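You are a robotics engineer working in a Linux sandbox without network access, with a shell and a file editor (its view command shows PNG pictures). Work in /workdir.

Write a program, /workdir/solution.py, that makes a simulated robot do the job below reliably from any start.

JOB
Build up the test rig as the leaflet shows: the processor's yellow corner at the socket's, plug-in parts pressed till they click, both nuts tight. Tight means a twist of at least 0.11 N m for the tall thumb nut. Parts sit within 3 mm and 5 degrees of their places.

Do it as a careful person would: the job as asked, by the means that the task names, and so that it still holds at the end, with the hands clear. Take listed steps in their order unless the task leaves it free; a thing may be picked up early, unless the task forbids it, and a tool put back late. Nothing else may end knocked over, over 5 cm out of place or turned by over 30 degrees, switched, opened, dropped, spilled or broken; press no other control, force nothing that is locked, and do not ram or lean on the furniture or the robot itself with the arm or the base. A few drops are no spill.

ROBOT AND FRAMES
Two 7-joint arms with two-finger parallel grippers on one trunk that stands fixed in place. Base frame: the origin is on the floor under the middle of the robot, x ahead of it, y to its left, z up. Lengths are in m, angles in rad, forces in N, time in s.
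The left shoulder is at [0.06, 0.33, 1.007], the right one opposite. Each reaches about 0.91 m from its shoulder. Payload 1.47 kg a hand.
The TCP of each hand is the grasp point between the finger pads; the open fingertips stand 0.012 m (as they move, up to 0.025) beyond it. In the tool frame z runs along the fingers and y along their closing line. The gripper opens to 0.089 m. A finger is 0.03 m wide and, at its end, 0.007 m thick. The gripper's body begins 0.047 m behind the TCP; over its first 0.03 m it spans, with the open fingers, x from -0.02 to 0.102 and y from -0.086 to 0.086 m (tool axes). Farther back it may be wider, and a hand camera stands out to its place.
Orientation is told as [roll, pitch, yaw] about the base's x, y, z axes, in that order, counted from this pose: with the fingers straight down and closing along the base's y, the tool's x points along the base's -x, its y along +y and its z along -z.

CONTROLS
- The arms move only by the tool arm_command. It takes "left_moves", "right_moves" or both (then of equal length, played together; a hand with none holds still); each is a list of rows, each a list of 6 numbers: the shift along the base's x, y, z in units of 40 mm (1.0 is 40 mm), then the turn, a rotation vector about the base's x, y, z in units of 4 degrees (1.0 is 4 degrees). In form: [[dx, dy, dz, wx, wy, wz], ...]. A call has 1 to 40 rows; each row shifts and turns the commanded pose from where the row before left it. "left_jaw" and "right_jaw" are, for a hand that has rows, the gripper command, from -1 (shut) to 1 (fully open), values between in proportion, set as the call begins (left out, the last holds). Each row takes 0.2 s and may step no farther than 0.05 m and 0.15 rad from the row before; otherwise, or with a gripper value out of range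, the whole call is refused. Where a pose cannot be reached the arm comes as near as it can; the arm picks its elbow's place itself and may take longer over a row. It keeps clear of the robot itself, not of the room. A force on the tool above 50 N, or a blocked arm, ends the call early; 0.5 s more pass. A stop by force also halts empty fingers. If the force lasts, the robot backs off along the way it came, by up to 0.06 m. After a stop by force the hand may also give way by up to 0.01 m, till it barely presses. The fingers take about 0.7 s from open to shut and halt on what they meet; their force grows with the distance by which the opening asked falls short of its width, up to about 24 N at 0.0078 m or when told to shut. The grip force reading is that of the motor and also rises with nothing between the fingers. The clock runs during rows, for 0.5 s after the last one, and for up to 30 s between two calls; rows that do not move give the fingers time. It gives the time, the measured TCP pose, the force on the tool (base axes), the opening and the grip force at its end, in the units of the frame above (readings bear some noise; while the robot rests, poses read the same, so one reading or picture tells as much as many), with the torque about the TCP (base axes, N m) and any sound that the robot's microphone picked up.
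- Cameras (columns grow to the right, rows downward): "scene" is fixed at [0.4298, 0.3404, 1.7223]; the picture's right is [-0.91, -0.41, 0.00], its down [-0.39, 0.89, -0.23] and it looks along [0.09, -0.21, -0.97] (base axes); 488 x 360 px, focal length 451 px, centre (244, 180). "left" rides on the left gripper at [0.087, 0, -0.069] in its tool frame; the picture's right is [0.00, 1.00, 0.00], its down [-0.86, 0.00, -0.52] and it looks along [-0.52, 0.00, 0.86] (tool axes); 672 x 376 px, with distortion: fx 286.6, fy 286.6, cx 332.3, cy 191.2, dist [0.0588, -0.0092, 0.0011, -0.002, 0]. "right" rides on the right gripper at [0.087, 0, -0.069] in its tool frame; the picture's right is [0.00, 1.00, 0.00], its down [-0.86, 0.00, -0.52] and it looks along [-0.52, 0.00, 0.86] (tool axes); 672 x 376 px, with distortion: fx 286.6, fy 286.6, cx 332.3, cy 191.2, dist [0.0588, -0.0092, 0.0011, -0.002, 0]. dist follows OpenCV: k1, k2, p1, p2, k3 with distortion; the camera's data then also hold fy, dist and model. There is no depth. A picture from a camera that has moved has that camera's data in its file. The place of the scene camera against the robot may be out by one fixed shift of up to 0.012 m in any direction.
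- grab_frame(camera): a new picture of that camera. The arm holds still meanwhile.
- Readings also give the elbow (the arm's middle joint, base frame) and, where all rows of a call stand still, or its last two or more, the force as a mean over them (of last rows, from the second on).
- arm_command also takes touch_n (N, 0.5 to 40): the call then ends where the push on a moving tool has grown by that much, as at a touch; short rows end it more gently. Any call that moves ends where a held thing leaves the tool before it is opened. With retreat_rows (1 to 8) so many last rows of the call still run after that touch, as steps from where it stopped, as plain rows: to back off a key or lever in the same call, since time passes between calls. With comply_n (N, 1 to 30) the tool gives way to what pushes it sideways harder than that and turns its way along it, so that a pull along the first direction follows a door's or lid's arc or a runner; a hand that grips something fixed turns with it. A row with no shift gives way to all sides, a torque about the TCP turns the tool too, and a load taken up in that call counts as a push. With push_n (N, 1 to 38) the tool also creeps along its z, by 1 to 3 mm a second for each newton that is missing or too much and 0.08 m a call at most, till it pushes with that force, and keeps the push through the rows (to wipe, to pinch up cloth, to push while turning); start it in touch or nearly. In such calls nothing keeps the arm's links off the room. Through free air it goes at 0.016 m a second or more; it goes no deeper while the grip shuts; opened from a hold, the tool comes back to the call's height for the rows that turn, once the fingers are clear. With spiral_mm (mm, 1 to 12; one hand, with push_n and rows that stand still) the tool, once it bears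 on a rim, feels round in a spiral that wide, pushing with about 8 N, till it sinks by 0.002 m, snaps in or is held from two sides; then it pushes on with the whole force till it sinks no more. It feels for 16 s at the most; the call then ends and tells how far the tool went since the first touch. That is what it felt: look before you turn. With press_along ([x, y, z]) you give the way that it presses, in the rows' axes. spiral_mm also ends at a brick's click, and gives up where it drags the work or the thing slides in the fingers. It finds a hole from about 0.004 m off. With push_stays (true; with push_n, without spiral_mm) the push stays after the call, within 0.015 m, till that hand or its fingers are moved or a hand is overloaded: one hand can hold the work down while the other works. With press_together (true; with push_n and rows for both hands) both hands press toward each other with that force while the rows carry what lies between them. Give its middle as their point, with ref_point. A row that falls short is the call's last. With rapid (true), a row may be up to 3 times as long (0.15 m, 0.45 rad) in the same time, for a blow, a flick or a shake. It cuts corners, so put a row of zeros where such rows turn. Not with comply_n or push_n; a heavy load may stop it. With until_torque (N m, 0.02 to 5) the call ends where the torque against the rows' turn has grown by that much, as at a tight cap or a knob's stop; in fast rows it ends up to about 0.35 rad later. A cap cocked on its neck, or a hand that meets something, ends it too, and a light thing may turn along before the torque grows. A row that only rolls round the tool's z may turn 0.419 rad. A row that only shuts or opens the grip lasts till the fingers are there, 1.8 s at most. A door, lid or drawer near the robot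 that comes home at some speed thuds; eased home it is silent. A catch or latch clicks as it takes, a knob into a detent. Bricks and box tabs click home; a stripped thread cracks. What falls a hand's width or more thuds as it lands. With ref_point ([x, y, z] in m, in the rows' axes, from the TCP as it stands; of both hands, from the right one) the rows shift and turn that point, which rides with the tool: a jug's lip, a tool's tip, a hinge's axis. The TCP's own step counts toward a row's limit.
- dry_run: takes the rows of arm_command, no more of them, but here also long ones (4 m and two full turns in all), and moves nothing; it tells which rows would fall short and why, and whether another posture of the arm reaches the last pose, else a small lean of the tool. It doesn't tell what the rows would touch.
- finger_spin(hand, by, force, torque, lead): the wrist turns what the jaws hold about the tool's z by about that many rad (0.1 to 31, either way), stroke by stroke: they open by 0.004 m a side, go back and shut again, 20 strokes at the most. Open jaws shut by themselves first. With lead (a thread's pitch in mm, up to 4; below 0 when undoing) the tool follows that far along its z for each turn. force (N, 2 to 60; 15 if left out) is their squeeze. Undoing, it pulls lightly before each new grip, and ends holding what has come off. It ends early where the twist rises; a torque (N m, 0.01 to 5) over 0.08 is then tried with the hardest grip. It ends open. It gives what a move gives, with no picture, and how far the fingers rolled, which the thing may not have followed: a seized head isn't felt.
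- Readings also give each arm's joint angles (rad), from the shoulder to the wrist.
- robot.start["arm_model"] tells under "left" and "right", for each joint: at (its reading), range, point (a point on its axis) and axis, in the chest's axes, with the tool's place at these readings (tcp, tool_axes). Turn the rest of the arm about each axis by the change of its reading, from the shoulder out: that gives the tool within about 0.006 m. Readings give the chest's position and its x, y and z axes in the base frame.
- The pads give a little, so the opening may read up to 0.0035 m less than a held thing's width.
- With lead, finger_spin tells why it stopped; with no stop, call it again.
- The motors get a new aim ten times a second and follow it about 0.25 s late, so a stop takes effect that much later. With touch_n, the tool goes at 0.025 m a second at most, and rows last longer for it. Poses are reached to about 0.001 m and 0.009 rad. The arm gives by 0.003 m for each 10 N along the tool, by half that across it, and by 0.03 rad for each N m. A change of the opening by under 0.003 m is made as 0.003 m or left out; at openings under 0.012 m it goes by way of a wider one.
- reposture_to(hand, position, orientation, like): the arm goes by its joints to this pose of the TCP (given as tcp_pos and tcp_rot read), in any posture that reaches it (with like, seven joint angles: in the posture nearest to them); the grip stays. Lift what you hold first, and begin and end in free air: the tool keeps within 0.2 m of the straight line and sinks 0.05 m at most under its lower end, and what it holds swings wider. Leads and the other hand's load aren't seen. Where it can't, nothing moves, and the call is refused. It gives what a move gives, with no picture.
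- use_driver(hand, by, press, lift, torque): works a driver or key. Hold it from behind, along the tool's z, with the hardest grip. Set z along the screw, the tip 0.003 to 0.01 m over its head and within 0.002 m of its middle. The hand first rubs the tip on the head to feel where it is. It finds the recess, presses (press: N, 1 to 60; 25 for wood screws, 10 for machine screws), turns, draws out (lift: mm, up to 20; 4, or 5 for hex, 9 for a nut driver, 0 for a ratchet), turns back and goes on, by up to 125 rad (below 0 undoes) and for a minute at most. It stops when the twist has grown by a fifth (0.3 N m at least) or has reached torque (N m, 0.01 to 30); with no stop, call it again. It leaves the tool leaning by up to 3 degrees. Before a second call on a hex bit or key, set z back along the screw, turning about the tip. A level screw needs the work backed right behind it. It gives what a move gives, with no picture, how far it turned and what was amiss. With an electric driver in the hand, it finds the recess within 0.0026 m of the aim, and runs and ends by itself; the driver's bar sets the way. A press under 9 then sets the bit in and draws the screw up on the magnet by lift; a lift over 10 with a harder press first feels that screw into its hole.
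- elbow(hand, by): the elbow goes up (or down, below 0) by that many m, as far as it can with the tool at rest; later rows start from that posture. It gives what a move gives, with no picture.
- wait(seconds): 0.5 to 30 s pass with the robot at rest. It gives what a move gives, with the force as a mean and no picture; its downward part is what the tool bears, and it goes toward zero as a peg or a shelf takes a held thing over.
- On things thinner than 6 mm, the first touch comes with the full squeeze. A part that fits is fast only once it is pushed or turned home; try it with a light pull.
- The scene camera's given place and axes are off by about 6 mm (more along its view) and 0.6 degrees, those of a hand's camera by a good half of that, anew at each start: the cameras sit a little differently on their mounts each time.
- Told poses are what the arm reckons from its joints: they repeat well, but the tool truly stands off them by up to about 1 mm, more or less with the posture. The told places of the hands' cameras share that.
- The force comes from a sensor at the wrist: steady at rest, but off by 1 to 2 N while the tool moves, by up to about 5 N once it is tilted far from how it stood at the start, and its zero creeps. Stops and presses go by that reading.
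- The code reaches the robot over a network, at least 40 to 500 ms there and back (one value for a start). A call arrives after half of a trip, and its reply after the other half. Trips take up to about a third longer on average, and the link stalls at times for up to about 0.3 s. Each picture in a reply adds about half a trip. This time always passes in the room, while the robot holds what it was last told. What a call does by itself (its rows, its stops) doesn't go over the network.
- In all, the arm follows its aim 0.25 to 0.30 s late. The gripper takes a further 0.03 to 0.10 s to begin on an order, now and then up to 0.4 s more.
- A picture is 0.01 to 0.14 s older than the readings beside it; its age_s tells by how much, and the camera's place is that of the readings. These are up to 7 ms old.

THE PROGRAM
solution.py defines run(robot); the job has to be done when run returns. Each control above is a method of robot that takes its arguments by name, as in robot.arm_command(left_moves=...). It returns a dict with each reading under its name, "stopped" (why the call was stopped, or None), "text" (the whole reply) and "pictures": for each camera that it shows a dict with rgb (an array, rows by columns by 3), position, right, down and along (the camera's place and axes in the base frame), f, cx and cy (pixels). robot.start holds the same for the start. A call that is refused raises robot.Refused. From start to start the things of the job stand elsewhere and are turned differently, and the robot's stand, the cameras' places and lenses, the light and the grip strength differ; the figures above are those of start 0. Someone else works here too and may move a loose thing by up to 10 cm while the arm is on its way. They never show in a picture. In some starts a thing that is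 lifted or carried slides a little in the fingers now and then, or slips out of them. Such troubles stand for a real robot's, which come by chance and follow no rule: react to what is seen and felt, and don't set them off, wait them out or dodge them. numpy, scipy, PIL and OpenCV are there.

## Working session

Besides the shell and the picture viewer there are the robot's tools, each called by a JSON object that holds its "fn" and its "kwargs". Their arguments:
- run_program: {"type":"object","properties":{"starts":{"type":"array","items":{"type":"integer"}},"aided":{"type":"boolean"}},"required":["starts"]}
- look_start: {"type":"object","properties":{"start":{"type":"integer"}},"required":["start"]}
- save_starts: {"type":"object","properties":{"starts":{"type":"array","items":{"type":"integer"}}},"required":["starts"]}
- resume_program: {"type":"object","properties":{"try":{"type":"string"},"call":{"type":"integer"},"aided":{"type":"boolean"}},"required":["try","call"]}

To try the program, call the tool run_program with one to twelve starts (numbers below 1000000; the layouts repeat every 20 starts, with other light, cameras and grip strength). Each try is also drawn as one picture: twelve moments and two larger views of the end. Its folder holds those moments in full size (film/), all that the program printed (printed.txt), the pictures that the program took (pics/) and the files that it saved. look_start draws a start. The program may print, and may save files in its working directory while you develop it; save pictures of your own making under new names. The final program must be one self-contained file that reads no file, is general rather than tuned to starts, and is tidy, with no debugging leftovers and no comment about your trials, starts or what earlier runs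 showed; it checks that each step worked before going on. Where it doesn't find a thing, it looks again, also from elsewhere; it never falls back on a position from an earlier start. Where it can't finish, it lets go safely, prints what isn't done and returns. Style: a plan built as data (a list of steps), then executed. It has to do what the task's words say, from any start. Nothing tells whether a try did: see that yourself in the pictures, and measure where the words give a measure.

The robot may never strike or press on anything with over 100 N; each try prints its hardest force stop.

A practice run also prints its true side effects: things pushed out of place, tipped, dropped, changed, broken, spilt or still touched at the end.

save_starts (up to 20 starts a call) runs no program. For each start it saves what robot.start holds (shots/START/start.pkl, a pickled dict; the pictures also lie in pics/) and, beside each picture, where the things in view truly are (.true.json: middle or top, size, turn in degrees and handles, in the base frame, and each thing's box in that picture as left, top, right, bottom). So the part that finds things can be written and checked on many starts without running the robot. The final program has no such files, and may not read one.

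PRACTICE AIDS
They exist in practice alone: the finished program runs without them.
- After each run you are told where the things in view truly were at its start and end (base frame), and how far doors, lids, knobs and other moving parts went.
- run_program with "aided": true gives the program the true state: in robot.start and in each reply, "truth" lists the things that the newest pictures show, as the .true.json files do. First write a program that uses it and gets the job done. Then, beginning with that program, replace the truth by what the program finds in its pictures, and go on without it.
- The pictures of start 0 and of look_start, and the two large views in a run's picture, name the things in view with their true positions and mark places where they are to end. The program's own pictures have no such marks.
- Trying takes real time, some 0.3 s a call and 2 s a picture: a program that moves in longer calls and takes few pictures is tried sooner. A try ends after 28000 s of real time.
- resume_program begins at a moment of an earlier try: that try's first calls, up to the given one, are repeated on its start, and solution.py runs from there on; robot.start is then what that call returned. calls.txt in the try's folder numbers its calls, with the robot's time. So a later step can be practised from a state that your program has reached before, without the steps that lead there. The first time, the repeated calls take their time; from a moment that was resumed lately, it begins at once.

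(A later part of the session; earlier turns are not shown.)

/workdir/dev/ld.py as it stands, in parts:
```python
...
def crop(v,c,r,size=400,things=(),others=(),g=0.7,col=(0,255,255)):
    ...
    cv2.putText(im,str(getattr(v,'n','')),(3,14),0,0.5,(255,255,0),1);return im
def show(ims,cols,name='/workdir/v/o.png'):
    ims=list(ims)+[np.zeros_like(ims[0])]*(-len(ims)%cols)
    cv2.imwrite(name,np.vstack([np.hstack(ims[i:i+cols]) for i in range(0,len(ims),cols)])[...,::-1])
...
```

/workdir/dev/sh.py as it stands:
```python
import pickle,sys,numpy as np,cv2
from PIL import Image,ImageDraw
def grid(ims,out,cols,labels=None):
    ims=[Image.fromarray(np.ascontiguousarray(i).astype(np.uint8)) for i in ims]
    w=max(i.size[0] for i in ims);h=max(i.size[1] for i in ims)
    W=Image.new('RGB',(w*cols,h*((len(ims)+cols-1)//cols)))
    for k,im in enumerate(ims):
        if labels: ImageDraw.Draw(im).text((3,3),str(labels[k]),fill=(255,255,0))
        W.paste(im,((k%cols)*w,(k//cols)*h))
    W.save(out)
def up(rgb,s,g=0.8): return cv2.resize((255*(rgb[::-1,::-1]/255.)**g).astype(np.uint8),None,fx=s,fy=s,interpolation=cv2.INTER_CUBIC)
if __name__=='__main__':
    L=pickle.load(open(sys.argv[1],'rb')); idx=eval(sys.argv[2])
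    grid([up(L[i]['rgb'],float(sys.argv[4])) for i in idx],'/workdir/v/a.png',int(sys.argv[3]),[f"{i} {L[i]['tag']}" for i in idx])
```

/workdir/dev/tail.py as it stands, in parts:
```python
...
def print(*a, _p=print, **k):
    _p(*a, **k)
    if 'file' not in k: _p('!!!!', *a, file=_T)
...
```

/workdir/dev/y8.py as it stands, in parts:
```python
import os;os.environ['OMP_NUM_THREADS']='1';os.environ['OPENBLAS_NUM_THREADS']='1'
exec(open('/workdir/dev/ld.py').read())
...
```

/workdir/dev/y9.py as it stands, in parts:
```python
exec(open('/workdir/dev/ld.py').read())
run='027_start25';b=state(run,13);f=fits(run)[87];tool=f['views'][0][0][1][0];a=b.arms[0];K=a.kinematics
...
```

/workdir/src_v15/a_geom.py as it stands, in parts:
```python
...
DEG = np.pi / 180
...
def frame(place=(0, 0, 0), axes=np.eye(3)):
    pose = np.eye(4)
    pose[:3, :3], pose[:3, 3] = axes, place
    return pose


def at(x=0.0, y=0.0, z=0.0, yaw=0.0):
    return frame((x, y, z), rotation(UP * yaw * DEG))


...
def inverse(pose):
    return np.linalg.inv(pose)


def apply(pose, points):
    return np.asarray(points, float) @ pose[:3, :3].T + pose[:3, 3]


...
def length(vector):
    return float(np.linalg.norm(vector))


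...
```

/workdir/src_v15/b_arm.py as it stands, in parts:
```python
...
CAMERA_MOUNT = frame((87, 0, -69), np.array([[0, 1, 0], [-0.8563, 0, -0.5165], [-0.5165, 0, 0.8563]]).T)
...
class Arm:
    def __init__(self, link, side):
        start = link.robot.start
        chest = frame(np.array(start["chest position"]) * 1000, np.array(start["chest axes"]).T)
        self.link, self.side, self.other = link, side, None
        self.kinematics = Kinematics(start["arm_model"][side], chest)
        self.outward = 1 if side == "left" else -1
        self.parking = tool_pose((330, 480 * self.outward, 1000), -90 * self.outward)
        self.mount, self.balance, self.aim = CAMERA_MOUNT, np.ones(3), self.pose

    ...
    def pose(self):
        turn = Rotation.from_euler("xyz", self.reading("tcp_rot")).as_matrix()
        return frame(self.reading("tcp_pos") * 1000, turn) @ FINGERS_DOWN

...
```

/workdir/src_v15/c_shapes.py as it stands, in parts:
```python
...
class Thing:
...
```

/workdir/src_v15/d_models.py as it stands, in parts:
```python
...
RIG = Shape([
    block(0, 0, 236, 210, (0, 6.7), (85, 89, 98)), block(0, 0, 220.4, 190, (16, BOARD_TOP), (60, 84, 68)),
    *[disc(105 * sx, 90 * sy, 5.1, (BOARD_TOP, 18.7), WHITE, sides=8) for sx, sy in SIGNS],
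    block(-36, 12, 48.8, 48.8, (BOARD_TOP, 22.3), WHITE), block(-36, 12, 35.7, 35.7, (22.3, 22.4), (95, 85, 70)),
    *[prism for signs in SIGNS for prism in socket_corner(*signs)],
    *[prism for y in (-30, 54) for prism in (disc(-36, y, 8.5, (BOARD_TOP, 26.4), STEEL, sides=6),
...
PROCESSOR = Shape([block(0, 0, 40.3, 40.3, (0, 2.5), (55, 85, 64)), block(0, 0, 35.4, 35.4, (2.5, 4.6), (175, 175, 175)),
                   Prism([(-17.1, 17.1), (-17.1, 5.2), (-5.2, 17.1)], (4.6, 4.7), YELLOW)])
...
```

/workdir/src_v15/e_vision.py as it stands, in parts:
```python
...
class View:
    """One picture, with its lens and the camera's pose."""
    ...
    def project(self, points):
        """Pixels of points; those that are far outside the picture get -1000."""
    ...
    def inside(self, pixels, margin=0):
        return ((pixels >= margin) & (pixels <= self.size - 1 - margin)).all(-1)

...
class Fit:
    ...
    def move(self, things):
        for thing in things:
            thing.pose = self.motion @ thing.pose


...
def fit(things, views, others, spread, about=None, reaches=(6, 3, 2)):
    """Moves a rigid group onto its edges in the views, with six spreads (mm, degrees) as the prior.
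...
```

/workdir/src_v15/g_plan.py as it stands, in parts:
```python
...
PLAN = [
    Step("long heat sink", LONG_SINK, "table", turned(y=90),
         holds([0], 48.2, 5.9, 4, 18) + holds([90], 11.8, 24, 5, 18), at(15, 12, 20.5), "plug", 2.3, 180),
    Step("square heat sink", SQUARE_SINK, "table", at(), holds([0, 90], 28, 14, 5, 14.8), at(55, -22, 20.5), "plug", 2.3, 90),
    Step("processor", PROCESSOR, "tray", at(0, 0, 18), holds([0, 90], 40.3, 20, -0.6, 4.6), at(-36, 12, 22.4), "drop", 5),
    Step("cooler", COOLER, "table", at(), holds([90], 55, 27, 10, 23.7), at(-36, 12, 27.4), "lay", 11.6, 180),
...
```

{"fn": "run_program", "kwargs": {"starts": [47,48,49,50,52,53,54,55,56,57,58,59]}}

```text
start 47: the program ran to its end; ended at 1350 s after 536 calls; force stops 0; side effects: none; picture: runs/028_start47/film.png
truly, at the start (base frame, m): test rig middle [0.587, 0.062, 0.76], turned -90.0 degrees; test processor middle [0.458, -0.099, 0.76], turned -83.0 degrees; processor cooler middle [0.584, -0.137, 0.752], turned -84.0 degrees; memory module middle [0.633, 0.282, 0.765], turned -174.0 degrees; memory module middle [0.675, 0.286, 0.765], turned -174.0 degrees; graphics card middle [0.767, 0.296, 0.783], turned -84.0 degrees; network card middle [0.711, 0.324, 0.778], turned -84.0 degrees; flash drive middle [0.724, 0.244, 0.788], turned -84.0 degrees; round beeper middle [0.529, 0.314, 0.758], turned -84.0 degrees; start module middle [0.537, 0.234, 0.759], turned -84.0 degrees; code display middle [0.577, 0.319, 0.765], turned -84.0 degrees; clock module middle [0.585, 0.239, 0.765], turned -84.0 degrees; square heat sink middle [0.789, -0.042, 0.747], turned 94.0 degrees; long heat sink middle [0.733, -0.156, 0.746], turned 5.0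 degrees; tall thumb nut middle [0.445, -0.152, 0.764], turned 97.0 degrees; tall thumb nut middle [0.487, -0.183, 0.764], turned 97.0 degrees
truly, at the end (base frame, m): test rig middle [0.587, 0.062, 0.76], turned -90.0 degrees; processor cooler middle [0.552, 0.074, 0.779], turned -90.0 degrees; memory module middle [0.558, -0.022, 0.778], turned -90.0 degrees; memory module middle [0.558, 0.0, 0.778], turned -90.0 degrees; graphics card middle [0.682, 0.075, 0.796], turned -90.0 degrees; network card middle [0.642, 0.112, 0.791], turned -90.0 degrees; flash drive middle [0.654, -0.01, 0.801], turned -90.0 degrees; square heat sink middle [0.642, 0.041, 0.767], turned 90.0 degrees; long heat sink middle [0.602, 0.074, 0.769], turned -90.0 degrees; tall thumb nut middle [0.551, 0.116, 0.787], turned -19.0 degrees; cooler fan middle [0.552, 0.074, 0.794], turned 0.0 degrees; processor holder middle [0.463, -0.136, 0.749], turned -82.0 degrees
flash drive: it slipped out of the fingers

start 48: the program ran to its end; ended at 1148 s after 488 calls; force stops 0; side effects: none; picture: runs/028_start48/film.png
truly, at the start (base frame, m): test rig middle [0.42, -0.032, 0.76], turned -89.0 degrees; test processor middle [0.329, -0.199, 0.76], turned -100.0 degrees; processor cooler middle [0.451, -0.222, 0.752], turned -18.0 degrees; memory module middle [0.408, 0.191, 0.765], turned 177.0 degrees; memory module middle [0.45, 0.189, 0.765], turned 177.0 degrees; graphics card middle [0.542, 0.185, 0.783], turned -93.0 degrees; network card middle [0.492, 0.221, 0.778], turned -93.0 degrees; flash drive middle [0.492, 0.14, 0.788], turned -93.0 degrees; round beeper middle [0.31, 0.239, 0.758], turned -93.0 degrees; start module middle [0.306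, 0.159, 0.759], turned -93.0 degrees; code display middle [0.358, 0.237, 0.765], turned -93.0 degrees; clock module middle [0.354, 0.157, 0.765], turned -93.0 degrees; square heat sink middle [0.575, -0.203, 0.747], turned -124.0 degrees; long heat sink middle [0.583, -0.019, 0.746], turned 95.0 degrees; tall thumb nut middle [0.3, -0.246, 0.764], turned 80.0 degrees; tall thumb nut middle [0.331, -0.288, 0.764], turned 80.0 degrees
truly, at the end (base frame, m): test rig middle [0.419, -0.032, 0.76], turned -89.0 degrees; processor cooler middle [0.384, -0.021, 0.779], turned 91.0 degrees; memory module middle [0.39, -0.116, 0.778], turned -89.0 degrees; memory module middle [0.39, -0.094, 0.778], turned -89.0 degrees; graphics card middle [0.513, -0.018, 0.796], turned -89.0 degrees; network card middle [0.473, 0.019, 0.791], turned -89.0 degrees; flash drive middle [0.486, -0.104, 0.801], turned -89.0 degrees; round beeper middle [0.322, 0.038, 0.771], turned 91.0 degrees; start module middle [0.322, 0.005, 0.771], turned 90.0 degrees; code display middle [0.321, -0.031, 0.778], turned -89.0 degrees; clock module middle [0.322, -0.069, 0.778], turned -89.0 degrees; square heat sink middle [0.474, -0.053, 0.767], turned -179.0 degrees; long heat sink middle [0.434, -0.02, 0.769], turned 91.0 degrees; tall thumb nut middle [0.382, 0.021, 0.787], turned 113.0 degrees; tall thumb nut middle [0.384, -0.063, 0.787], turned 155.0 degrees; cooler fan middle [0.384, -0.021, 0.794], turned 91.0 degrees

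start 49: the program ran to its end; ended at 1164 s after 496 calls; force stops 0; side effects: none; picture: runs/028_start49/film.png
truly, at the start (base frame, m): test rig middle [0.417, 0.07, 0.76], turned -91.0 degrees; test processor middle [0.283, -0.087, 0.76], turned -90.0 degrees; processor cooler middle [0.392, -0.155, 0.752], turned -93.0 degrees; memory module middle [0.43, 0.286, 0.765], turned -177.0 degrees; memory module middle [0.472, 0.288, 0.765], turned -177.0 degrees; graphics card middle [0.564, 0.293, 0.783], turned -87.0 degrees; network card middle [0.51, 0.324, 0.778], turned -87.0 degrees; flash drive middle [0.519, 0.244, 0.788], turned -87.0 degrees; round beeper middle [0.328, 0.324, 0.758], turned -87.0 degrees; start module middle [0.332, 0.244, 0.759], turned -87.0 degrees; code display middle [0.375, 0.326, 0.765], turned -87.0 degrees; clock module middle [0.38, 0.246, 0.765], turned -87.0 degrees; square heat sink middle [0.258, 0.045, 0.747], turned 30.0 degrees; long heat sink middle [0.365, -0.071, 0.746], turned 16.0 degrees; tall thumb nut middle [0.263, -0.138, 0.764], turned 90.0 degrees; tall thumb nut middle [0.301, -0.174, 0.764], turned 90.0 degrees
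truly, at the end (base frame, m): test rig middle [0.417, 0.07, 0.76], turned -91.0 degrees; processor cooler middle [0.382, 0.082, 0.779], turned 89.0 degrees; memory module middle [0.386, -0.014, 0.778], turned -91.0 degrees; memory module middle [0.386, 0.008, 0.778], turned -91.0 degrees; graphics card middle [0.512, 0.081, 0.796], turned -91.0 degrees; network card middle [0.473, 0.119, 0.791], turned -90.0 degrees; flash drive middle [0.482, -0.004, 0.801], turned -91.0 degrees; round beeper middle [0.322, 0.143, 0.771], turned 90.0 degrees; start module middle [0.322, 0.109, 0.773], turned 90.0 degrees; code display middle [0.319, 0.074, 0.778], turned -91.0 degrees; clock module middle [0.319, 0.036, 0.778], turned -91.0 degrees; square heat sink middle [0.472, 0.047, 0.767], turned 89.0 degrees; long heat sink middle [0.432, 0.082, 0.769], turned 89.0 degrees; tall thumb nut middle [0.382, 0.125, 0.787], turned 69.0 degrees; tall thumb nut middle [0.381, 0.041, 0.787], turned 115.0 degrees; cooler fan middle [0.382, 0.082, 0.794], turned 178.0 degrees

start 50: the program ran to its end; ended at 1183 s after 544 calls; force stops 0; side effects: none; picture: runs/028_start50/film.png
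truly, at the start (base frame, m): test rig middle [0.549, -0.035, 0.76], turned -89.0 degrees; test processor middle [0.372, -0.196, 0.76], turned -86.0 degrees; processor cooler middle [0.481, -0.234, 0.752], turned 97.0 degrees; memory module middle [0.495, 0.177, 0.765], turned -180.0 degrees; memory module middle [0.537, 0.177, 0.765], turned -180.0 degrees; graphics card middle [0.629, 0.177, 0.783], turned -90.0 degrees; network card middle [0.577, 0.211, 0.778], turned -90.0 degrees; flash drive middle [0.582, 0.13, 0.788], turned -90.0 degrees; round beeper middle [0.395, 0.22, 0.758], turned -90.0 degrees; start module middle [0.395, 0.14, 0.759], turned -90.0 degrees; code display middle [0.443, 0.22, 0.765], turned -90.0 degrees; clock module middle [0.443, 0.14, 0.765], turned -90.0 degrees; square heat sink middle [0.563, -0.221, 0.747], turned -16.0 degrees; long heat sink middle [0.732, -0.26, 0.746], turned -79.0 degrees; tall thumb nut middle [0.356, -0.248, 0.764], turned 94.0 degrees; tall thumb nut middle [0.397, -0.282, 0.764], turned 94.0 degrees
truly, at the end (base frame, m): test rig middle [0.548, -0.035, 0.76], turned -89.0 degrees; processor cooler middle [0.513, -0.024, 0.779], turned -89.0 degrees; memory module middle [0.52, -0.12, 0.778], turned -89.0 degrees; memory module middle [0.519, -0.098, 0.778], turned -90.0 degrees; graphics card middle [0.643, -0.022, 0.796], turned -89.0 degrees; network card middle [0.603, 0.015, 0.791], turned -89.0 degrees; flash drive middle [0.615, -0.108, 0.801], turned -89.0 degrees; round beeper middle [0.451, 0.035, 0.771], turned 91.0 degrees; start module middle [0.452, 0.001, 0.771], turned 90.0 degrees; code display middle [0.451, -0.034, 0.778], turned -90.0 degrees; clock module middle [0.451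, -0.073, 0.778], turned -89.0 degrees; square heat sink middle [0.604, -0.057, 0.767], turned -89.0 degrees; long heat sink middle [0.563, -0.023, 0.769], turned 91.0 degrees; tall thumb nut middle [0.512, 0.018, 0.787], turned -111.0 degrees; tall thumb nut middle [0.513, -0.066, 0.787], turned 159.0 degrees; cooler fan middle [0.513, -0.024, 0.794], turned 1.0 degrees
graphics card: it did not click home

start 52: the program ran to its end; ended at 1107 s after 506 calls; force stops 0; side effects: none; picture: runs/028_start52/film.png
truly, at the start (base frame, m): test rig middle [0.565, 0.015, 0.76], turned -90.0 degrees; test processor middle [0.433, -0.137, 0.76], turned -90.0 degrees; processor cooler middle [0.626, -0.184, 0.752], turned 137.0 degrees; memory module middle [0.506, 0.231, 0.765], turned -173.0 degrees; memory module middle [0.548, 0.235, 0.765], turned -173.0 degrees; graphics card middle [0.639, 0.246, 0.783], turned -83.0 degrees; network card middle [0.584, 0.273, 0.778], turned -83.0 degrees; flash drive middle [0.598, 0.194, 0.788], turned -83.0 degrees; round beeper middle [0.402, 0.262, 0.758], turned -83.0 degrees; start module middle [0.411, 0.182, 0.759], turned -83.0 degrees; code display middle [0.449, 0.267, 0.765], turned -83.0 degrees; clock module middle [0.459, 0.188, 0.765], turned -83.0 degrees; square heat sink middle [0.734, -0.026, 0.747], turned 148.0 degrees; long heat sink middle [0.521, -0.159, 0.746], turned 47.0 degrees; tall thumb nut middle [0.413, -0.188, 0.764], turned 90.0 degrees; tall thumb nut middle [0.451, -0.224, 0.764], turned 90.0 degrees
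truly, at the end (base frame, m): test rig middle [0.565, 0.015, 0.76], turned -90.0 degrees; processor cooler middle [0.529, 0.027, 0.779], turned -90.0 degrees; memory module middle [0.535, -0.069, 0.778], turned -90.0 degrees; memory module middle [0.535, -0.047, 0.778], turned -90.0 degrees; graphics card middle [0.659, 0.027, 0.796], turned -90.0 degrees; network card middle [0.62, 0.065, 0.791], turned -90.0 degrees; flash drive middle [0.631, -0.058, 0.801], turned -90.0 degrees; round beeper middle [0.469, 0.087, 0.771], turned -89.0 degrees; start module middle [0.469, 0.053, 0.771], turned -91.0 degrees; code display middle [0.467, 0.018, 0.778], turned -90.0 degrees; clock module middle [0.467, -0.021, 0.778], turned -90.0 degrees; square heat sink middle [0.62, -0.007, 0.767], turned -180.0 degrees; long heat sink middle [0.58, 0.027, 0.769], turned -90.0 degrees; tall thumb nut middle [0.529, 0.069, 0.787], turned -157.0 degrees; tall thumb nut middle [0.529, -0.015, 0.787], turned -154.0 degrees; cooler fan middle [0.529, 0.027, 0.794], turned -90.0 degrees

start 53: the program ran to its end; ended at 1177 s after 517 calls; force stops 0; side effects: none; picture: runs/028_start53/film.png
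truly, at the start (base frame, m): test rig middle [0.515, 0.115, 0.76], turned -90.0 degrees; test processor middle [0.428, -0.059, 0.76], turned -94.0 degrees; processor cooler middle [0.344, 0.059, 0.752], turned 102.0 degrees; memory module middle [0.512, 0.339, 0.765], turned 176.0 degrees; memory module middle [0.554, 0.335, 0.765], turned 176.0 degrees; graphics card middle [0.646, 0.328, 0.783], turned -94.0 degrees; network card middle [0.596, 0.366, 0.778], turned -94.0 degrees; flash drive middle [0.595, 0.285, 0.788], turned -94.0 degrees; round beeper middle [0.415, 0.389, 0.758], turned -94.0 degrees; start module middle [0.409, 0.309, 0.759], turned -94.0 degrees; code display middle [0.463, 0.385, 0.765], turned -94.0 degrees; clock module middle [0.457, 0.306, 0.765], turned -94.0 degrees; square heat sink middle [0.583, -0.155, 0.747], turned -151.0 degrees; long heat sink middle [0.683, -0.046, 0.746], turned -152.0 degrees; tall thumb nut middle [0.405, -0.108, 0.764], turned 86.0 degrees; tall thumb nut middle [0.44, -0.147, 0.764], turned 86.0 degrees
truly, at the end (base frame, m): test rig middle [0.514, 0.115, 0.76], turned -90.0 degrees; processor cooler middle [0.478, 0.126, 0.779], turned -91.0 degrees; memory module middle [0.484, 0.031, 0.778], turned -90.0 degrees; memory module middle [0.484, 0.053, 0.778], turned -90.0 degrees; graphics card middle [0.609, 0.126, 0.796], turned -90.0 degrees; network card middle [0.569, 0.164, 0.791], turned -90.0 degrees; flash drive middle [0.58, 0.041, 0.801], turned -90.0 degrees; round beeper middle [0.419, 0.187, 0.771], turned -90.0 degrees; start module middle [0.418, 0.153, 0.771], turned -90.0 degrees; code display middle [0.416, 0.118, 0.778], turned -90.0 degrees; clock module middle [0.417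, 0.079, 0.778], turned -91.0 degrees; square heat sink middle [0.569, 0.092, 0.767], turned 180.0 degrees; long heat sink middle [0.529, 0.127, 0.769], turned -90.0 degrees; tall thumb nut middle [0.478, 0.169, 0.787], turned -101.0 degrees; tall thumb nut middle [0.478, 0.085, 0.787], turned -118.0 degrees; cooler fan middle [0.478, 0.126, 0.794], turned 180.0 degrees
square heat sink: the square heat sink is not where it was

start 54: the program ran to its end; ended at 1233 s after 569 calls; force stops 0; side effects: none; picture: runs/028_start54/film.png
truly, at the start (base frame, m): test rig middle [0.563, -0.041, 0.76], turned -94.0 degrees; test processor middle [0.354, -0.126, 0.76], turned -89.0 degrees; processor cooler middle [0.485, -0.224, 0.752], turned -96.0 degrees; memory module middle [0.501, 0.187, 0.765], turned 174.0 degrees; memory module middle [0.543, 0.183, 0.765], turned 174.0 degrees; graphics card middle [0.635, 0.172, 0.783], turned -96.0 degrees; network card middle [0.587, 0.211, 0.778], turned -96.0 degrees; flash drive middle [0.582, 0.131, 0.788], turned -96.0 degrees; round beeper middle [0.407, 0.241, 0.758], turned -96.0 degrees; start module middle [0.398, 0.162, 0.759], turned -96.0 degrees; code display middle [0.454, 0.236, 0.765], turned -96.0 degrees; clock module middle [0.445, 0.156, 0.765], turned -96.0 degrees; square heat sink middle [0.379, -0.055, 0.747], turned 127.0 degrees; long heat sink middle [0.647, -0.262, 0.746], turned 110.0 degrees; tall thumb nut middle [0.335, -0.177, 0.764], turned 91.0 degrees; tall thumb nut middle [0.373, -0.213, 0.764], turned 91.0 degrees
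truly, at the end (base frame, m): test rig middle [0.562, -0.041, 0.76], turned -93.0 degrees; processor cooler middle [0.528, -0.028, 0.779], turned -93.0 degrees; memory module middle [0.527, -0.124, 0.778], turned -93.0 degrees; memory module middle [0.529, -0.102, 0.778], turned -93.0 degrees; graphics card middle [0.658, -0.035, 0.796], turned -93.0 degrees; network card middle [0.62, 0.005, 0.791], turned -93.0 degrees; flash drive middle [0.624, -0.118, 0.801], turned -94.0 degrees; round beeper middle [0.471, 0.036, 0.771], turned 87.0 degrees; start module middle [0.469, 0.002, 0.771], turned 87.0 degrees; code display middle [0.465, -0.033, 0.778], turned -94.0 degrees; clock module middle [0.463, -0.071, 0.778], turned -94.0 degrees; square heat sink middle [0.616, -0.067, 0.767], turned 177.0 degrees; long heat sink middle [0.578, -0.03, 0.769], turned -93.0 degrees; tall thumb nut middle [0.53, 0.015, 0.788], turned 121.0 degrees; tall thumb nut middle [0.525, -0.069, 0.787], turned 116.0 degrees; cooler fan middle [0.528, -0.028, 0.794], turned -93.0 degrees
processor: it slipped out of the fingers
cooler: it slipped out of the fingers
flash drive: it slipped out of the fingers

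start 55: the program ran to its end; ended at 1327 s after 515 calls; force stops 0; side effects: none; picture: runs/028_start55/film.png
truly, at the start (base frame, m): test rig middle [0.565, 0.015, 0.76], turned -90.0 degrees; test processor middle [0.438, -0.157, 0.76], turned -91.0 degrees; processor cooler middle [0.546, -0.173, 0.752], turned 59.0 degrees; memory module middle [0.503, 0.237, 0.765], turned 178.0 degrees; memory module middle [0.545, 0.236, 0.765], turned 178.0 degrees; graphics card middle [0.637, 0.232, 0.783], turned -92.0 degrees; network card middle [0.587, 0.267, 0.778], turned -92.0 degrees; flash drive middle [0.588, 0.187, 0.788], turned -92.0 degrees; round beeper middle [0.405, 0.285, 0.758], turned -92.0 degrees; start module middle [0.402, 0.205, 0.759], turned -92.0 degrees; code display middle [0.453, 0.282, 0.765], turned -92.0 degrees; clock module middle [0.45, 0.203, 0.765], turned -92.0 degrees; square heat sink middle [0.769, -0.203, 0.747], turned 161.0 degrees; long heat sink middle [0.701, -0.175, 0.746], turned -24.0 degrees; tall thumb nut middle [0.417, -0.207, 0.764], turned 89.0 degrees; tall thumb nut middle [0.454, -0.244, 0.764], turned 89.0 degrees
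truly, at the end (base frame, m): test rig middle [0.565, 0.015, 0.76], turned -90.0 degrees; processor cooler middle [0.53, 0.027, 0.779], turned 90.0 degrees; memory module middle [0.535, -0.069, 0.778], turned -90.0 degrees; memory module middle [0.535, -0.047, 0.778], turned -90.0 degrees; graphics card middle [0.659, 0.027, 0.796], turned -90.0 degrees; network card middle [0.62, 0.064, 0.791], turned -90.0 degrees; flash drive middle [0.631, -0.058, 0.801], turned -90.0 degrees; round beeper middle [0.469, 0.087, 0.771], turned 90.0 degrees; start module middle [0.469, 0.053, 0.771], turned 89.0 degrees; code display middle [0.467, 0.018, 0.778], turned -90.0 degrees; clock module middle [0.467, -0.021, 0.779], turned -90.0 degrees; square heat sink middle [0.62, -0.007, 0.767], turned -90.0 degrees; long heat sink middle [0.58, 0.027, 0.769], turned -90.0 degrees; tall thumb nut middle [0.529, 0.069, 0.787], turned -72.0 degrees; tall thumb nut middle [0.529, -0.015, 0.787], turned -75.0 degrees; cooler fan middle [0.53, 0.027, 0.794], turned 90.0 degrees
processor: it is not in its seat

start 56: the program ran to its end; ended at 1170 s after 505 calls; force stops 0; side effects: none; picture: runs/028_start56/film.png
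truly, at the start (base frame, m): test rig middle [0.616, 0.07, 0.76], turned -88.0 degrees; test processor middle [0.476, -0.089, 0.76], turned -87.0 degrees; processor cooler middle [0.566, -0.112, 0.752], turned -89.0 degrees; memory module middle [0.548, 0.284, 0.765], turned 177.0 degrees; memory module middle [0.59, 0.282, 0.765], turned 177.0 degrees; graphics card middle [0.682, 0.276, 0.783], turned -93.0 degrees; network card middle [0.632, 0.313, 0.778], turned -93.0 degrees; flash drive middle [0.632, 0.232, 0.788], turned -93.0 degrees; round beeper middle [0.451, 0.333, 0.758], turned -93.0 degrees; start module middle [0.446, 0.253, 0.759], turned -93.0 degrees; code display middle [0.498, 0.33, 0.765], turned -93.0 degrees; clock module middle [0.494, 0.25, 0.765], turned -93.0 degrees; square heat sink middle [0.746, -0.148, 0.747], turned 75.0 degrees; long heat sink middle [0.64, -0.171, 0.746], turned -113.0 degrees; tall thumb nut middle [0.458, -0.141, 0.764], turned 93.0 degrees; tall thumb nut middle [0.498, -0.175, 0.764], turned 93.0 degrees
truly, at the end (base frame, m): test rig middle [0.615, 0.07, 0.76], turned -88.0 degrees; processor cooler middle [0.579, 0.081, 0.779], turned -88.0 degrees; memory module middle [0.588, -0.014, 0.778], turned -88.0 degrees; memory module middle [0.587, 0.008, 0.778], turned -88.0 degrees; graphics card middle [0.709, 0.086, 0.796], turned -89.0 degrees; network card middle [0.669, 0.122, 0.791], turned -88.0 degrees; flash drive middle [0.684, 0.0, 0.801], turned -88.0 degrees; code display middle [0.517, 0.07, 0.778], turned -88.0 degrees; clock module middle [0.519, 0.031, 0.778], turned -89.0 degrees; square heat sink middle [0.671, 0.05, 0.767], turned -178.0 degrees; long heat sink middle [0.63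, 0.083, 0.769], turned 92.0 degrees; tall thumb nut middle [0.58, 0.039, 0.787], turned -112.0 degrees; cooler fan middle [0.579, 0.081, 0.794], turned 2.0 degrees; card holder middle [0.566, 0.283, 0.748], turned -93.0 degrees
long heat sink: the long heat sink is not where it was

start 57: the program ran to its end; ended at 1118 s after 499 calls; force stops 0; side effects: none; picture: runs/028_start57/film.png
truly, at the start (base frame, m): test rig middle [0.633, 0.016, 0.76], turned -91.0 degrees; test processor middle [0.482, -0.15, 0.76], turned -101.0 degrees; processor cooler middle [0.597, -0.161, 0.752], turned -90.0 degrees; memory module middle [0.607, 0.233, 0.765], turned -179.0 degrees; memory module middle [0.649, 0.233, 0.765], turned -179.0 degrees; graphics card middle [0.742, 0.235, 0.783], turned -89.0 degrees; network card middle [0.689, 0.268, 0.778], turned -89.0 degrees; flash drive middle [0.695, 0.187, 0.788], turned -89.0 degrees; round beeper middle [0.507, 0.274, 0.758], turned -89.0 degrees; start module middle [0.508, 0.194, 0.759], turned -89.0 degrees; code display middle [0.555, 0.275, 0.765], turned -89.0 degrees; clock module middle [0.556, 0.195, 0.765], turned -89.0 degrees; square heat sink middle [0.855, -0.245, 0.747], turned -107.0 degrees; long heat sink middle [0.778, -0.148, 0.746], turned -145.0 degrees; tall thumb nut middle [0.452, -0.196, 0.764], turned 79.0 degrees; tall thumb nut middle [0.483, -0.238, 0.764], turned 79.0 degrees
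truly, at the end (base frame, m): test rig middle [0.633, 0.016, 0.76], turned -91.0 degrees; processor cooler middle [0.597, 0.029, 0.779], turned 89.0 degrees; memory module middle [0.601, -0.068, 0.778], turned -91.0 degrees; memory module middle [0.601, -0.046, 0.778], turned -91.0 degrees; graphics card middle [0.727, 0.026, 0.796], turned -91.0 degrees; network card middle [0.688, 0.064, 0.791], turned -91.0 degrees; flash drive middle [0.697, -0.059, 0.801], turned -91.0 degrees; round beeper middle [0.538, 0.089, 0.771], turned 89.0 degrees; start module middle [0.537, 0.055, 0.771], turned 88.0 degrees; code display middle [0.535, 0.02, 0.778], turned -91.0 degrees; clock module middle [0.534, -0.019, 0.778], turned -91.0 degrees; square heat sink middle [0.687, -0.007, 0.767], turned -91.0 degrees; long heat sink middle [0.648, 0.027, 0.769], turned -91.0 degrees; tall thumb nut middle [0.597, 0.07, 0.787], turned -65.0 degrees; tall thumb nut middle [0.596, -0.014, 0.787], turned 154.0 degrees; cooler fan middle [0.597, 0.029, 0.794], turned 89.0 degrees

start 58: the program ran to its end; ended at 1304 s after 503 calls; force stops 0; side effects: none; picture: runs/028_start58/film.png
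truly, at the start (base frame, m): test rig middle [0.449, 0.071, 0.76], turned -91.0 degrees; test processor middle [0.335, -0.097, 0.76], turned -94.0 degrees; processor cooler middle [0.474, -0.139, 0.752], turned -13.0 degrees; memory module middle [0.436, 0.29, 0.765], turned 179.0 degrees; memory module middle [0.478, 0.289, 0.765], turned 179.0 degrees; graphics card middle [0.571, 0.288, 0.783], turned -91.0 degrees; network card middle [0.519, 0.322, 0.778], turned -91.0 degrees; flash drive middle [0.522, 0.241, 0.788], turned -91.0 degrees; round beeper middle [0.337, 0.335, 0.758], turned -91.0 degrees; start module middle [0.336, 0.255, 0.759], turned -91.0 degrees; code display middle [0.385, 0.334, 0.765], turned -91.0 degrees; clock module middle [0.384, 0.254, 0.765], turned -91.0 degrees; square heat sink middle [0.625, -0.031, 0.747], turned 69.0 degrees; long heat sink middle [0.638, 0.041, 0.746], turned 113.0 degrees; tall thumb nut middle [0.312, -0.146, 0.764], turned 86.0 degrees; tall thumb nut middle [0.347, -0.185, 0.764], turned 86.0 degrees
truly, at the end (base frame, m): test rig middle [0.448, 0.071, 0.76], turned -90.0 degrees; processor cooler middle [0.412, 0.083, 0.779], turned 89.0 degrees; memory module middle [0.417, -0.013, 0.778], turned -91.0 degrees; memory module middle [0.418, 0.009, 0.778], turned -90.0 degrees; graphics card middle [0.543, 0.082, 0.796], turned -91.0 degrees; network card middle [0.503, 0.12, 0.791], turned -91.0 degrees; flash drive middle [0.514, -0.003, 0.801], turned -90.0 degrees; round beeper middle [0.353, 0.143, 0.771], turned -90.0 degrees; start module middle [0.352, 0.11, 0.771], turned -90.0 degrees; code display middle [0.35, 0.074, 0.778], turned -90.0 degrees; clock module middle [0.35, 0.036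, 0.778], turned -91.0 degrees; square heat sink middle [0.503, 0.048, 0.767], turned 90.0 degrees; long heat sink middle [0.463, 0.083, 0.769], turned 90.0 degrees; tall thumb nut middle [0.412, 0.125, 0.787], turned -66.0 degrees; tall thumb nut middle [0.412, 0.041, 0.787], turned 66.0 degrees; cooler fan middle [0.412, 0.083, 0.794], turned 179.0 degrees

start 59: the program ran to its end; ended at 1137 s after 507 calls; force stops 0; side effects: none; picture: runs/028_start59/film.png
truly, at the start (base frame, m): test rig middle [0.495, 0.068, 0.76], turned -91.0 degrees; test processor middle [0.389, -0.096, 0.76], turned -96.0 degrees; processor cooler middle [0.481, -0.144, 0.752], turned -87.0 degrees; memory module middle [0.45, 0.29, 0.765], turned -176.0 degrees; memory module middle [0.491, 0.293, 0.765], turned -176.0 degrees; graphics card middle [0.584, 0.3, 0.783], turned -86.0 degrees; network card middle [0.529, 0.33, 0.778], turned -86.0 degrees; flash drive middle [0.54, 0.25, 0.788], turned -86.0 degrees; round beeper middle [0.347, 0.326, 0.758], turned -86.0 degrees; start module middle [0.353, 0.246, 0.759], turned -86.0 degrees; code display middle [0.394, 0.329, 0.765], turned -86.0 degrees; clock module middle [0.401, 0.249, 0.765], turned -86.0 degrees; square heat sink middle [0.561, -0.195, 0.747], turned 180.0 degrees; long heat sink middle [0.679, -0.105, 0.746], turned -36.0 degrees; tall thumb nut middle [0.364, -0.144, 0.764], turned 84.0 degrees; tall thumb nut middle [0.398, -0.184, 0.764], turned 84.0 degrees
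truly, at the end (base frame, m): test rig middle [0.495, 0.069, 0.76], turned -91.0 degrees; processor cooler middle [0.459, 0.082, 0.779], turned 89.0 degrees; memory module middle [0.464, -0.015, 0.778], turned -91.0 degrees; memory module middle [0.464, 0.007, 0.778], turned -91.0 degrees; graphics card middle [0.59, 0.079, 0.796], turned -91.0 degrees; network card middle [0.551, 0.117, 0.791], turned -91.0 degrees; flash drive middle [0.56, -0.006, 0.801], turned -91.0 degrees; round beeper middle [0.401, 0.142, 0.771], turned -91.0 degrees; start module middle [0.4, 0.108, 0.772], turned -90.0 degrees; code display middle [0.398, 0.073, 0.778], turned -91.0 degrees; clock module middle [0.397, 0.034, 0.778], turned -91.0 degrees; square heat sink middle [0.55, 0.046, 0.767], turned -1.0 degrees; long heat sink middle [0.51, 0.08, 0.769], turned -91.0 degrees; tall thumb nut middle [0.46, 0.123, 0.787], turned -116.0 degrees; tall thumb nut middle [0.459, 0.039, 0.787], turned 59.0 degrees; cooler fan middle [0.459, 0.082, 0.794], turned -1.0 degrees
```

View /workdir/runs/028_start47/film.png

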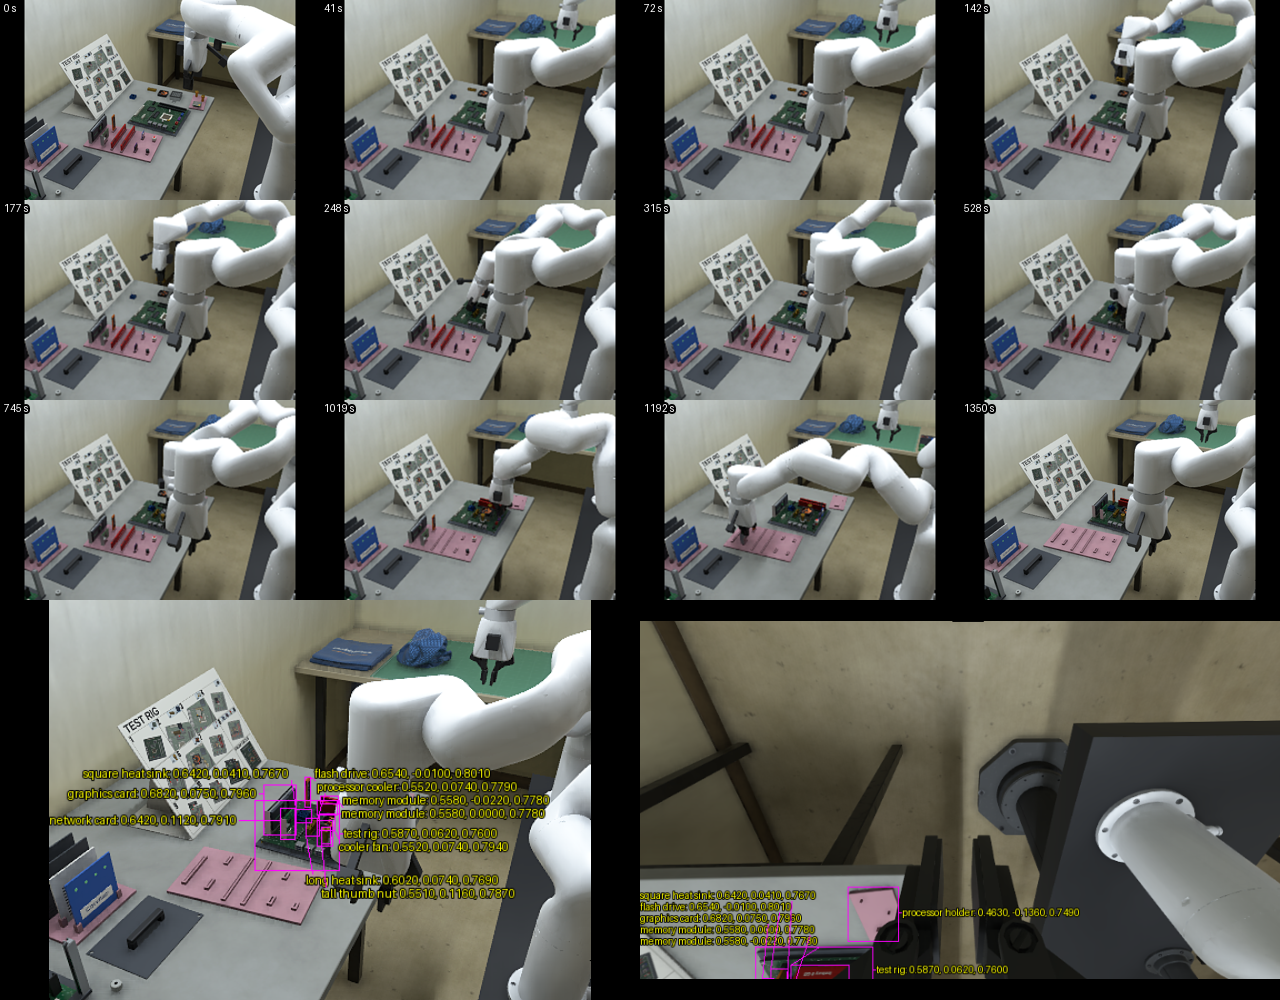

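```bash
cd /workdir; ls runs/028_start47 runs/028_start47/film | head -40; ls runs/028_start47/pics | wc -l; ls runs/028_start47/pics | tail -4; tail -5 runs/028_start47/calls.txt
```

```text
runs/028_start47:
calls.txt
film
film.png
pics
printed.txt
solution.py

runs/028_start47/film:
00_0s.png
01_41s.png
02_72s.png
03_142s.png
04_177s.png
05_248s.png
06_315s.png
07_528s.png
08_745s.png
09_1019s.png
10_1192s.png
11_1350s.png
294
574_right.json
574_right.png
586_right.json
586_right.png
532 1341.7 s arm_command
533 1343.3 s arm_command
534 1345.0 s arm_command
535 1345.4 s grab_frame
536 1349.6 s reposture_to
```

```bash
cd /workdir && cat > dev/last.py <<'E'
import sys,glob,cv2,numpy as np,re
# last.py RUN... : the last picture of each try
ims=[]
for r in sys.argv[1:]:
    f=sorted(glob.glob(f'/workdir/runs/{r}/pics/*.png'),key=lambda p:int(p.split('/')[-1].split('_')[0]))[-1]
    im=cv2.imread(f);im=(255*(im/255.)**0.7).astype(np.uint8);cv2.putText(im,r,(4,16),0,0.5,(0,255,255),1);ims.append(im)
ims+=[np.zeros_like(ims[0])]*(len(ims)%2)
cv2.imwrite('/workdir/v/o.png',np.vstack([np.hstack(ims[i:i+2]) for i in range(0,len(ims),2)]))
E
python dev/last.py 028_start47 028_start56 028_start49 028_start54
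```

```text
(no output)
```

View /workdir/v/o.png

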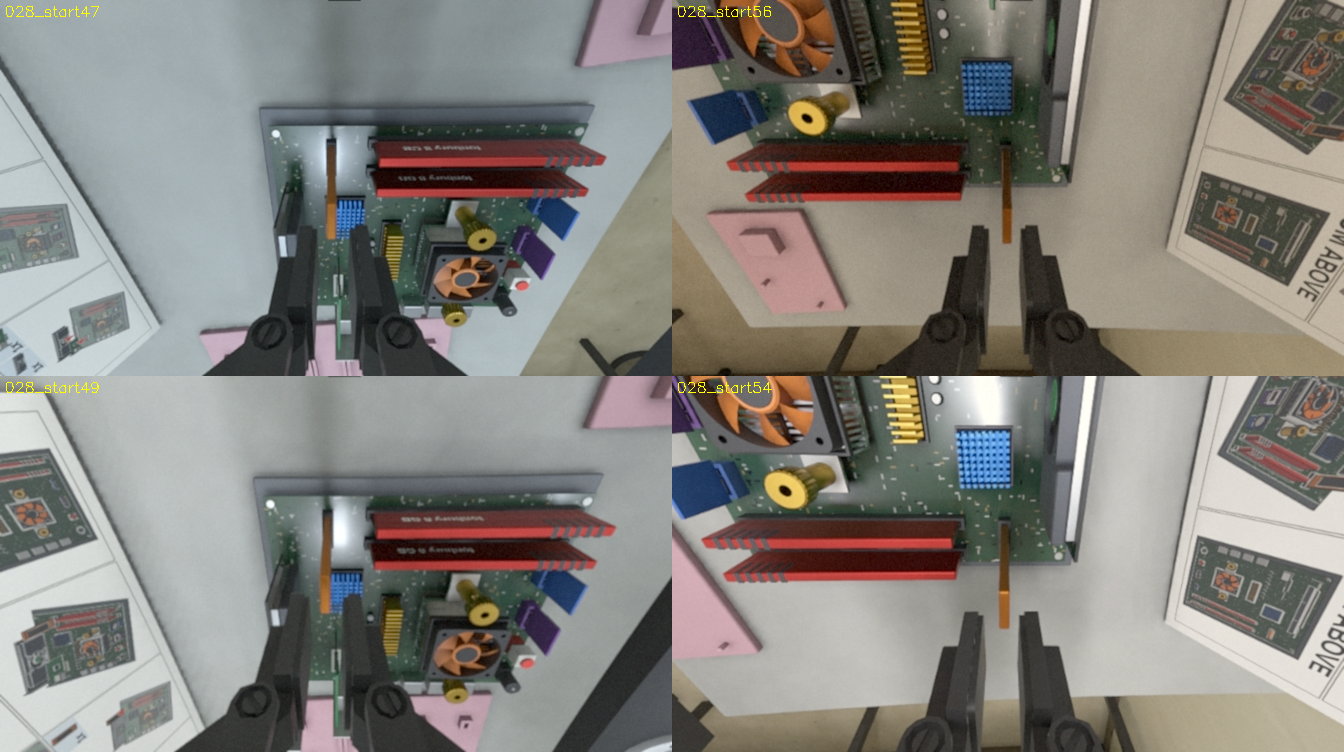

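```bash
cd /workdir && cat runs/028_start47/pics/586_right.json | head -c 700; echo; cat > dev/chk.py <<'E'
import os;os.environ['OMP_NUM_THREADS']='1';os.environ['OPENBLAS_NUM_THREADS']='1'
exec(open('/workdir/dev/ld.py').read())
import json,multiprocessing as mp
cv2.setNumThreads(1)
# chk.py RUN start:x,y,yaw ...   shows the socket in the last picture in which the processor is seen there, and the near row at the end
def load(f):
    j=json.load(open(f[:-4]+'.json'));j['rgb']=cv2.imread(f)[...,::-1]
    cam=frame(np.array(j['position'])*1000,Rotation.from_matrix(np.array([j['right'],j['down'],j['along']]).T).as_matrix())
    v=View(j,cam@inverse(CAMERA_MOUNT),88,CAMERA_MOUNT,np.ones(3));v.fingers=[];v.n=int(f.split('/')[-1].split('_')[0]);return v
def job(a):
    s,r=a.split(':');x,y,yaw=map(float,r.split(','));R=at(x,y,740,yaw+90)
    fs=sorted([f for f in glob.glob(f'/workdir/runs/{sys.argv[1]}_start{s}/pics/*.png') if 'scene' not in f],key=lambda p:int(p.split('/')[-1].split('_')[0]))
    best=None;row=None
    for f in fs:
        v=load(f);c=apply(R,(-36,12,25));d=length(v.pose[:3,3]-c)
        if d<260 and v.inside(v.project(c),40):
            rig=Thing('rig',RIG,R);seen=fit([rig],[v],[],(6,6,3,1,1,2),R,(12,5,2));seen.move([rig])
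            P=Thing('p',PROCESSOR,rig.pose@PLAN[2].seat);q=fit([P],[v],[rig],(1,1,1,2,2,2))
            if q.quality>0.62 and q.count>60: best=(v,P.middle,q)
        c=apply(R,(-96,55,35));d=length(v.pose[:3,3]-c);p=v.project(c)
        if d<300 and v.inside(p,50) and (p[1]<190 or abs(p[0]-332)>150): row=(v,c)
    out=[crop(best[0],best[1],38,220) if best else np.zeros((220,220,3),np.uint8),crop(row[0],row[1],45,220)]
    cv2.putText(out[0],s,(3,212),0,0.6,(255,255,0),2)
    return out,(s,best and (round(best[2].quality,2),np.r_[best[2].change[:3],best[2].change[3:]/DEG].round(1)))
with mp.Pool(2) as P: o=P.map(job,sys.argv[2:],1)
for _,t in o: print(t)
show([i for I,_ in o for i in I],6)
E
time python dev/chk.py 028 47:587,62,-90 48:419.5,-32,-89 49:417,70,-91 50:548.5,-35,-89 52:565,15,-90 53:514.5,115,-90 54:562.5,-41,-93.5 55:565,15,-90 56:615.5,70,-88 57:633,16,-91 58:448.5,71,-90.5 59:495,68.5,-91
```

```text
{"position": [0.6536, -0.0963, 0.9557], "right": [-1.0, -0.0036, -0.0007], "down": [-0.0035, 0.8577, 0.5142], "along": [-0.0012, 0.5142, -0.8577], "f": 286.6, "cx": 332.3, "cy": 191.2, "fy": 286.6, "dist": [0.0588, -0.0092, 0.0011, -0.002, 0], "model": "radial", "age_s": 0.034}
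('47', (0.99, array([ 0. ,  0.1,  0.4, -0. , -0.3,  0.1])))
('48', (0.95, array([ 0.1,  0.2,  0.1,  0.6, -0.6, -0.4])))
('49', (0.97, array([ 0.1,  0.3,  0.1, -1.2,  0.9,  0.2])))
('50', (0.98, array([-0.1, -0.3,  0.1, -0.7,  0. , -0.1])))
('52', (0.99, array([ 0. , -0.1,  0.3, -0.7, -0.2,  0.2])))
('53', (0.95, array([ 0.1, -0.4,  0.6,  0.5, -1.6, -0.8])))
('54', (0.65, array([ 0.9, -0.3,  0.4,  1.9, -0.3, -0.6])))
('55', (0.99, array([-0.1, -0.4,  0.2,  0.3, -0.1,  0.2])))
('56', (0.94, array([ 0.1,  0.2,  0.3,  0.7, -1. ,  0.3])))
('57', (0.97, array([ 0.3, -0.1,  0.1,  0.2, -1. , -0.1])))
('58', (0.93, array([-0.2, -0.3,  0.4, -1.9,  1.8,  0. ])))
('59', (0.93, array([-0.1,  0. , -0.1,  0.4, -0.8,  0.2])))
real	2m57.514s
user	5m45.614s
sys	0m2.175s
```

View /workdir/v/o.png

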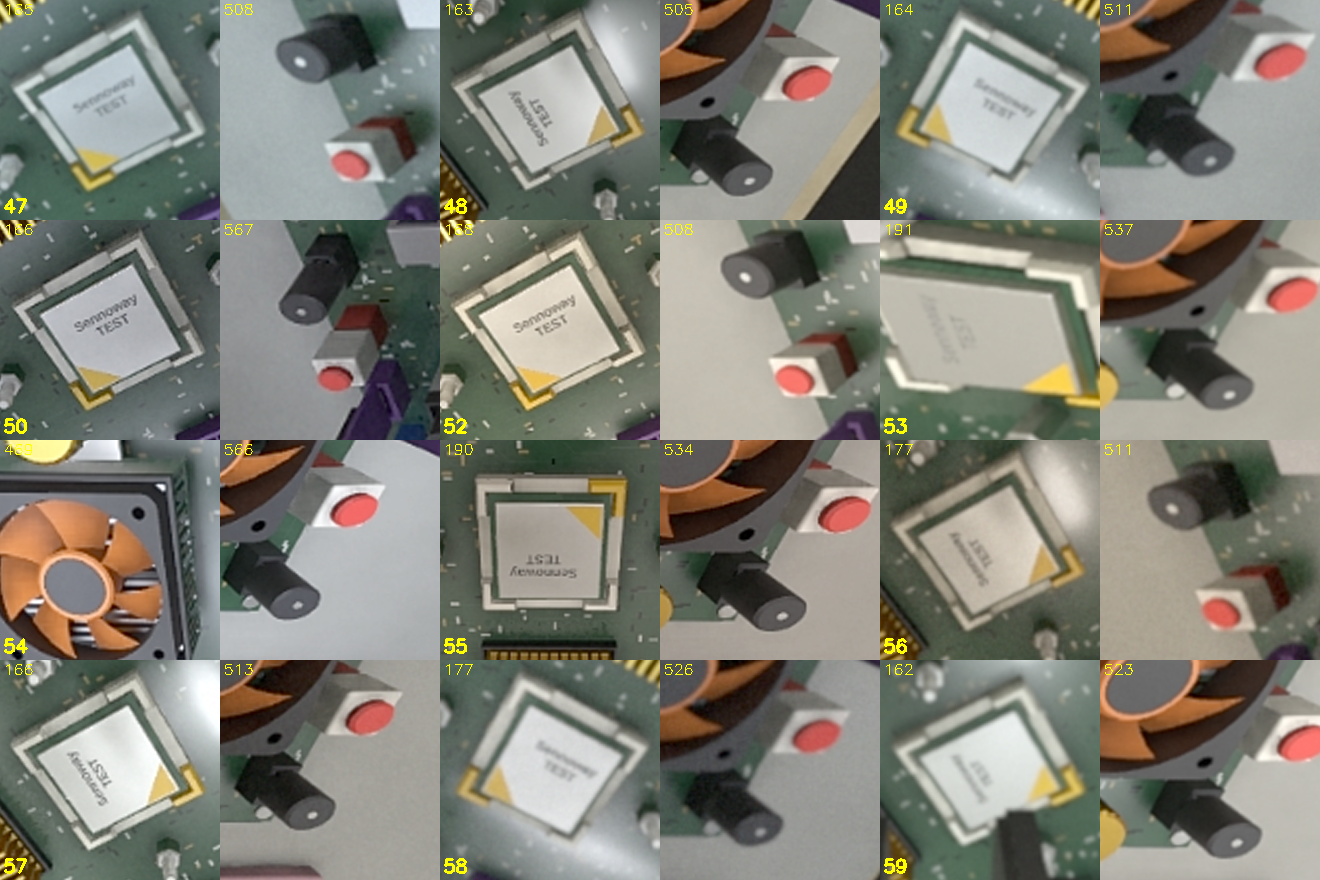

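```bash
cd /workdir && sed -i 's/q.quality>0.62/q.quality>0.85/' dev/chk.py && python dev/chk.py 028 54:562.5,-41,-93.5 && cp v/o.png v/o1.png; cat runs/028_start54/printed.txt | head; cat runs/028_start55/printed.txt
```

```text
('54', (0.96, array([ 0.4,  0. ,  0.3,  0.6, -1.5, -0.2])))
processor: it slipped out of the fingers
cooler: it slipped out of the fingers
flash drive: it slipped out of the fingers
processor: it is not in its seat
```

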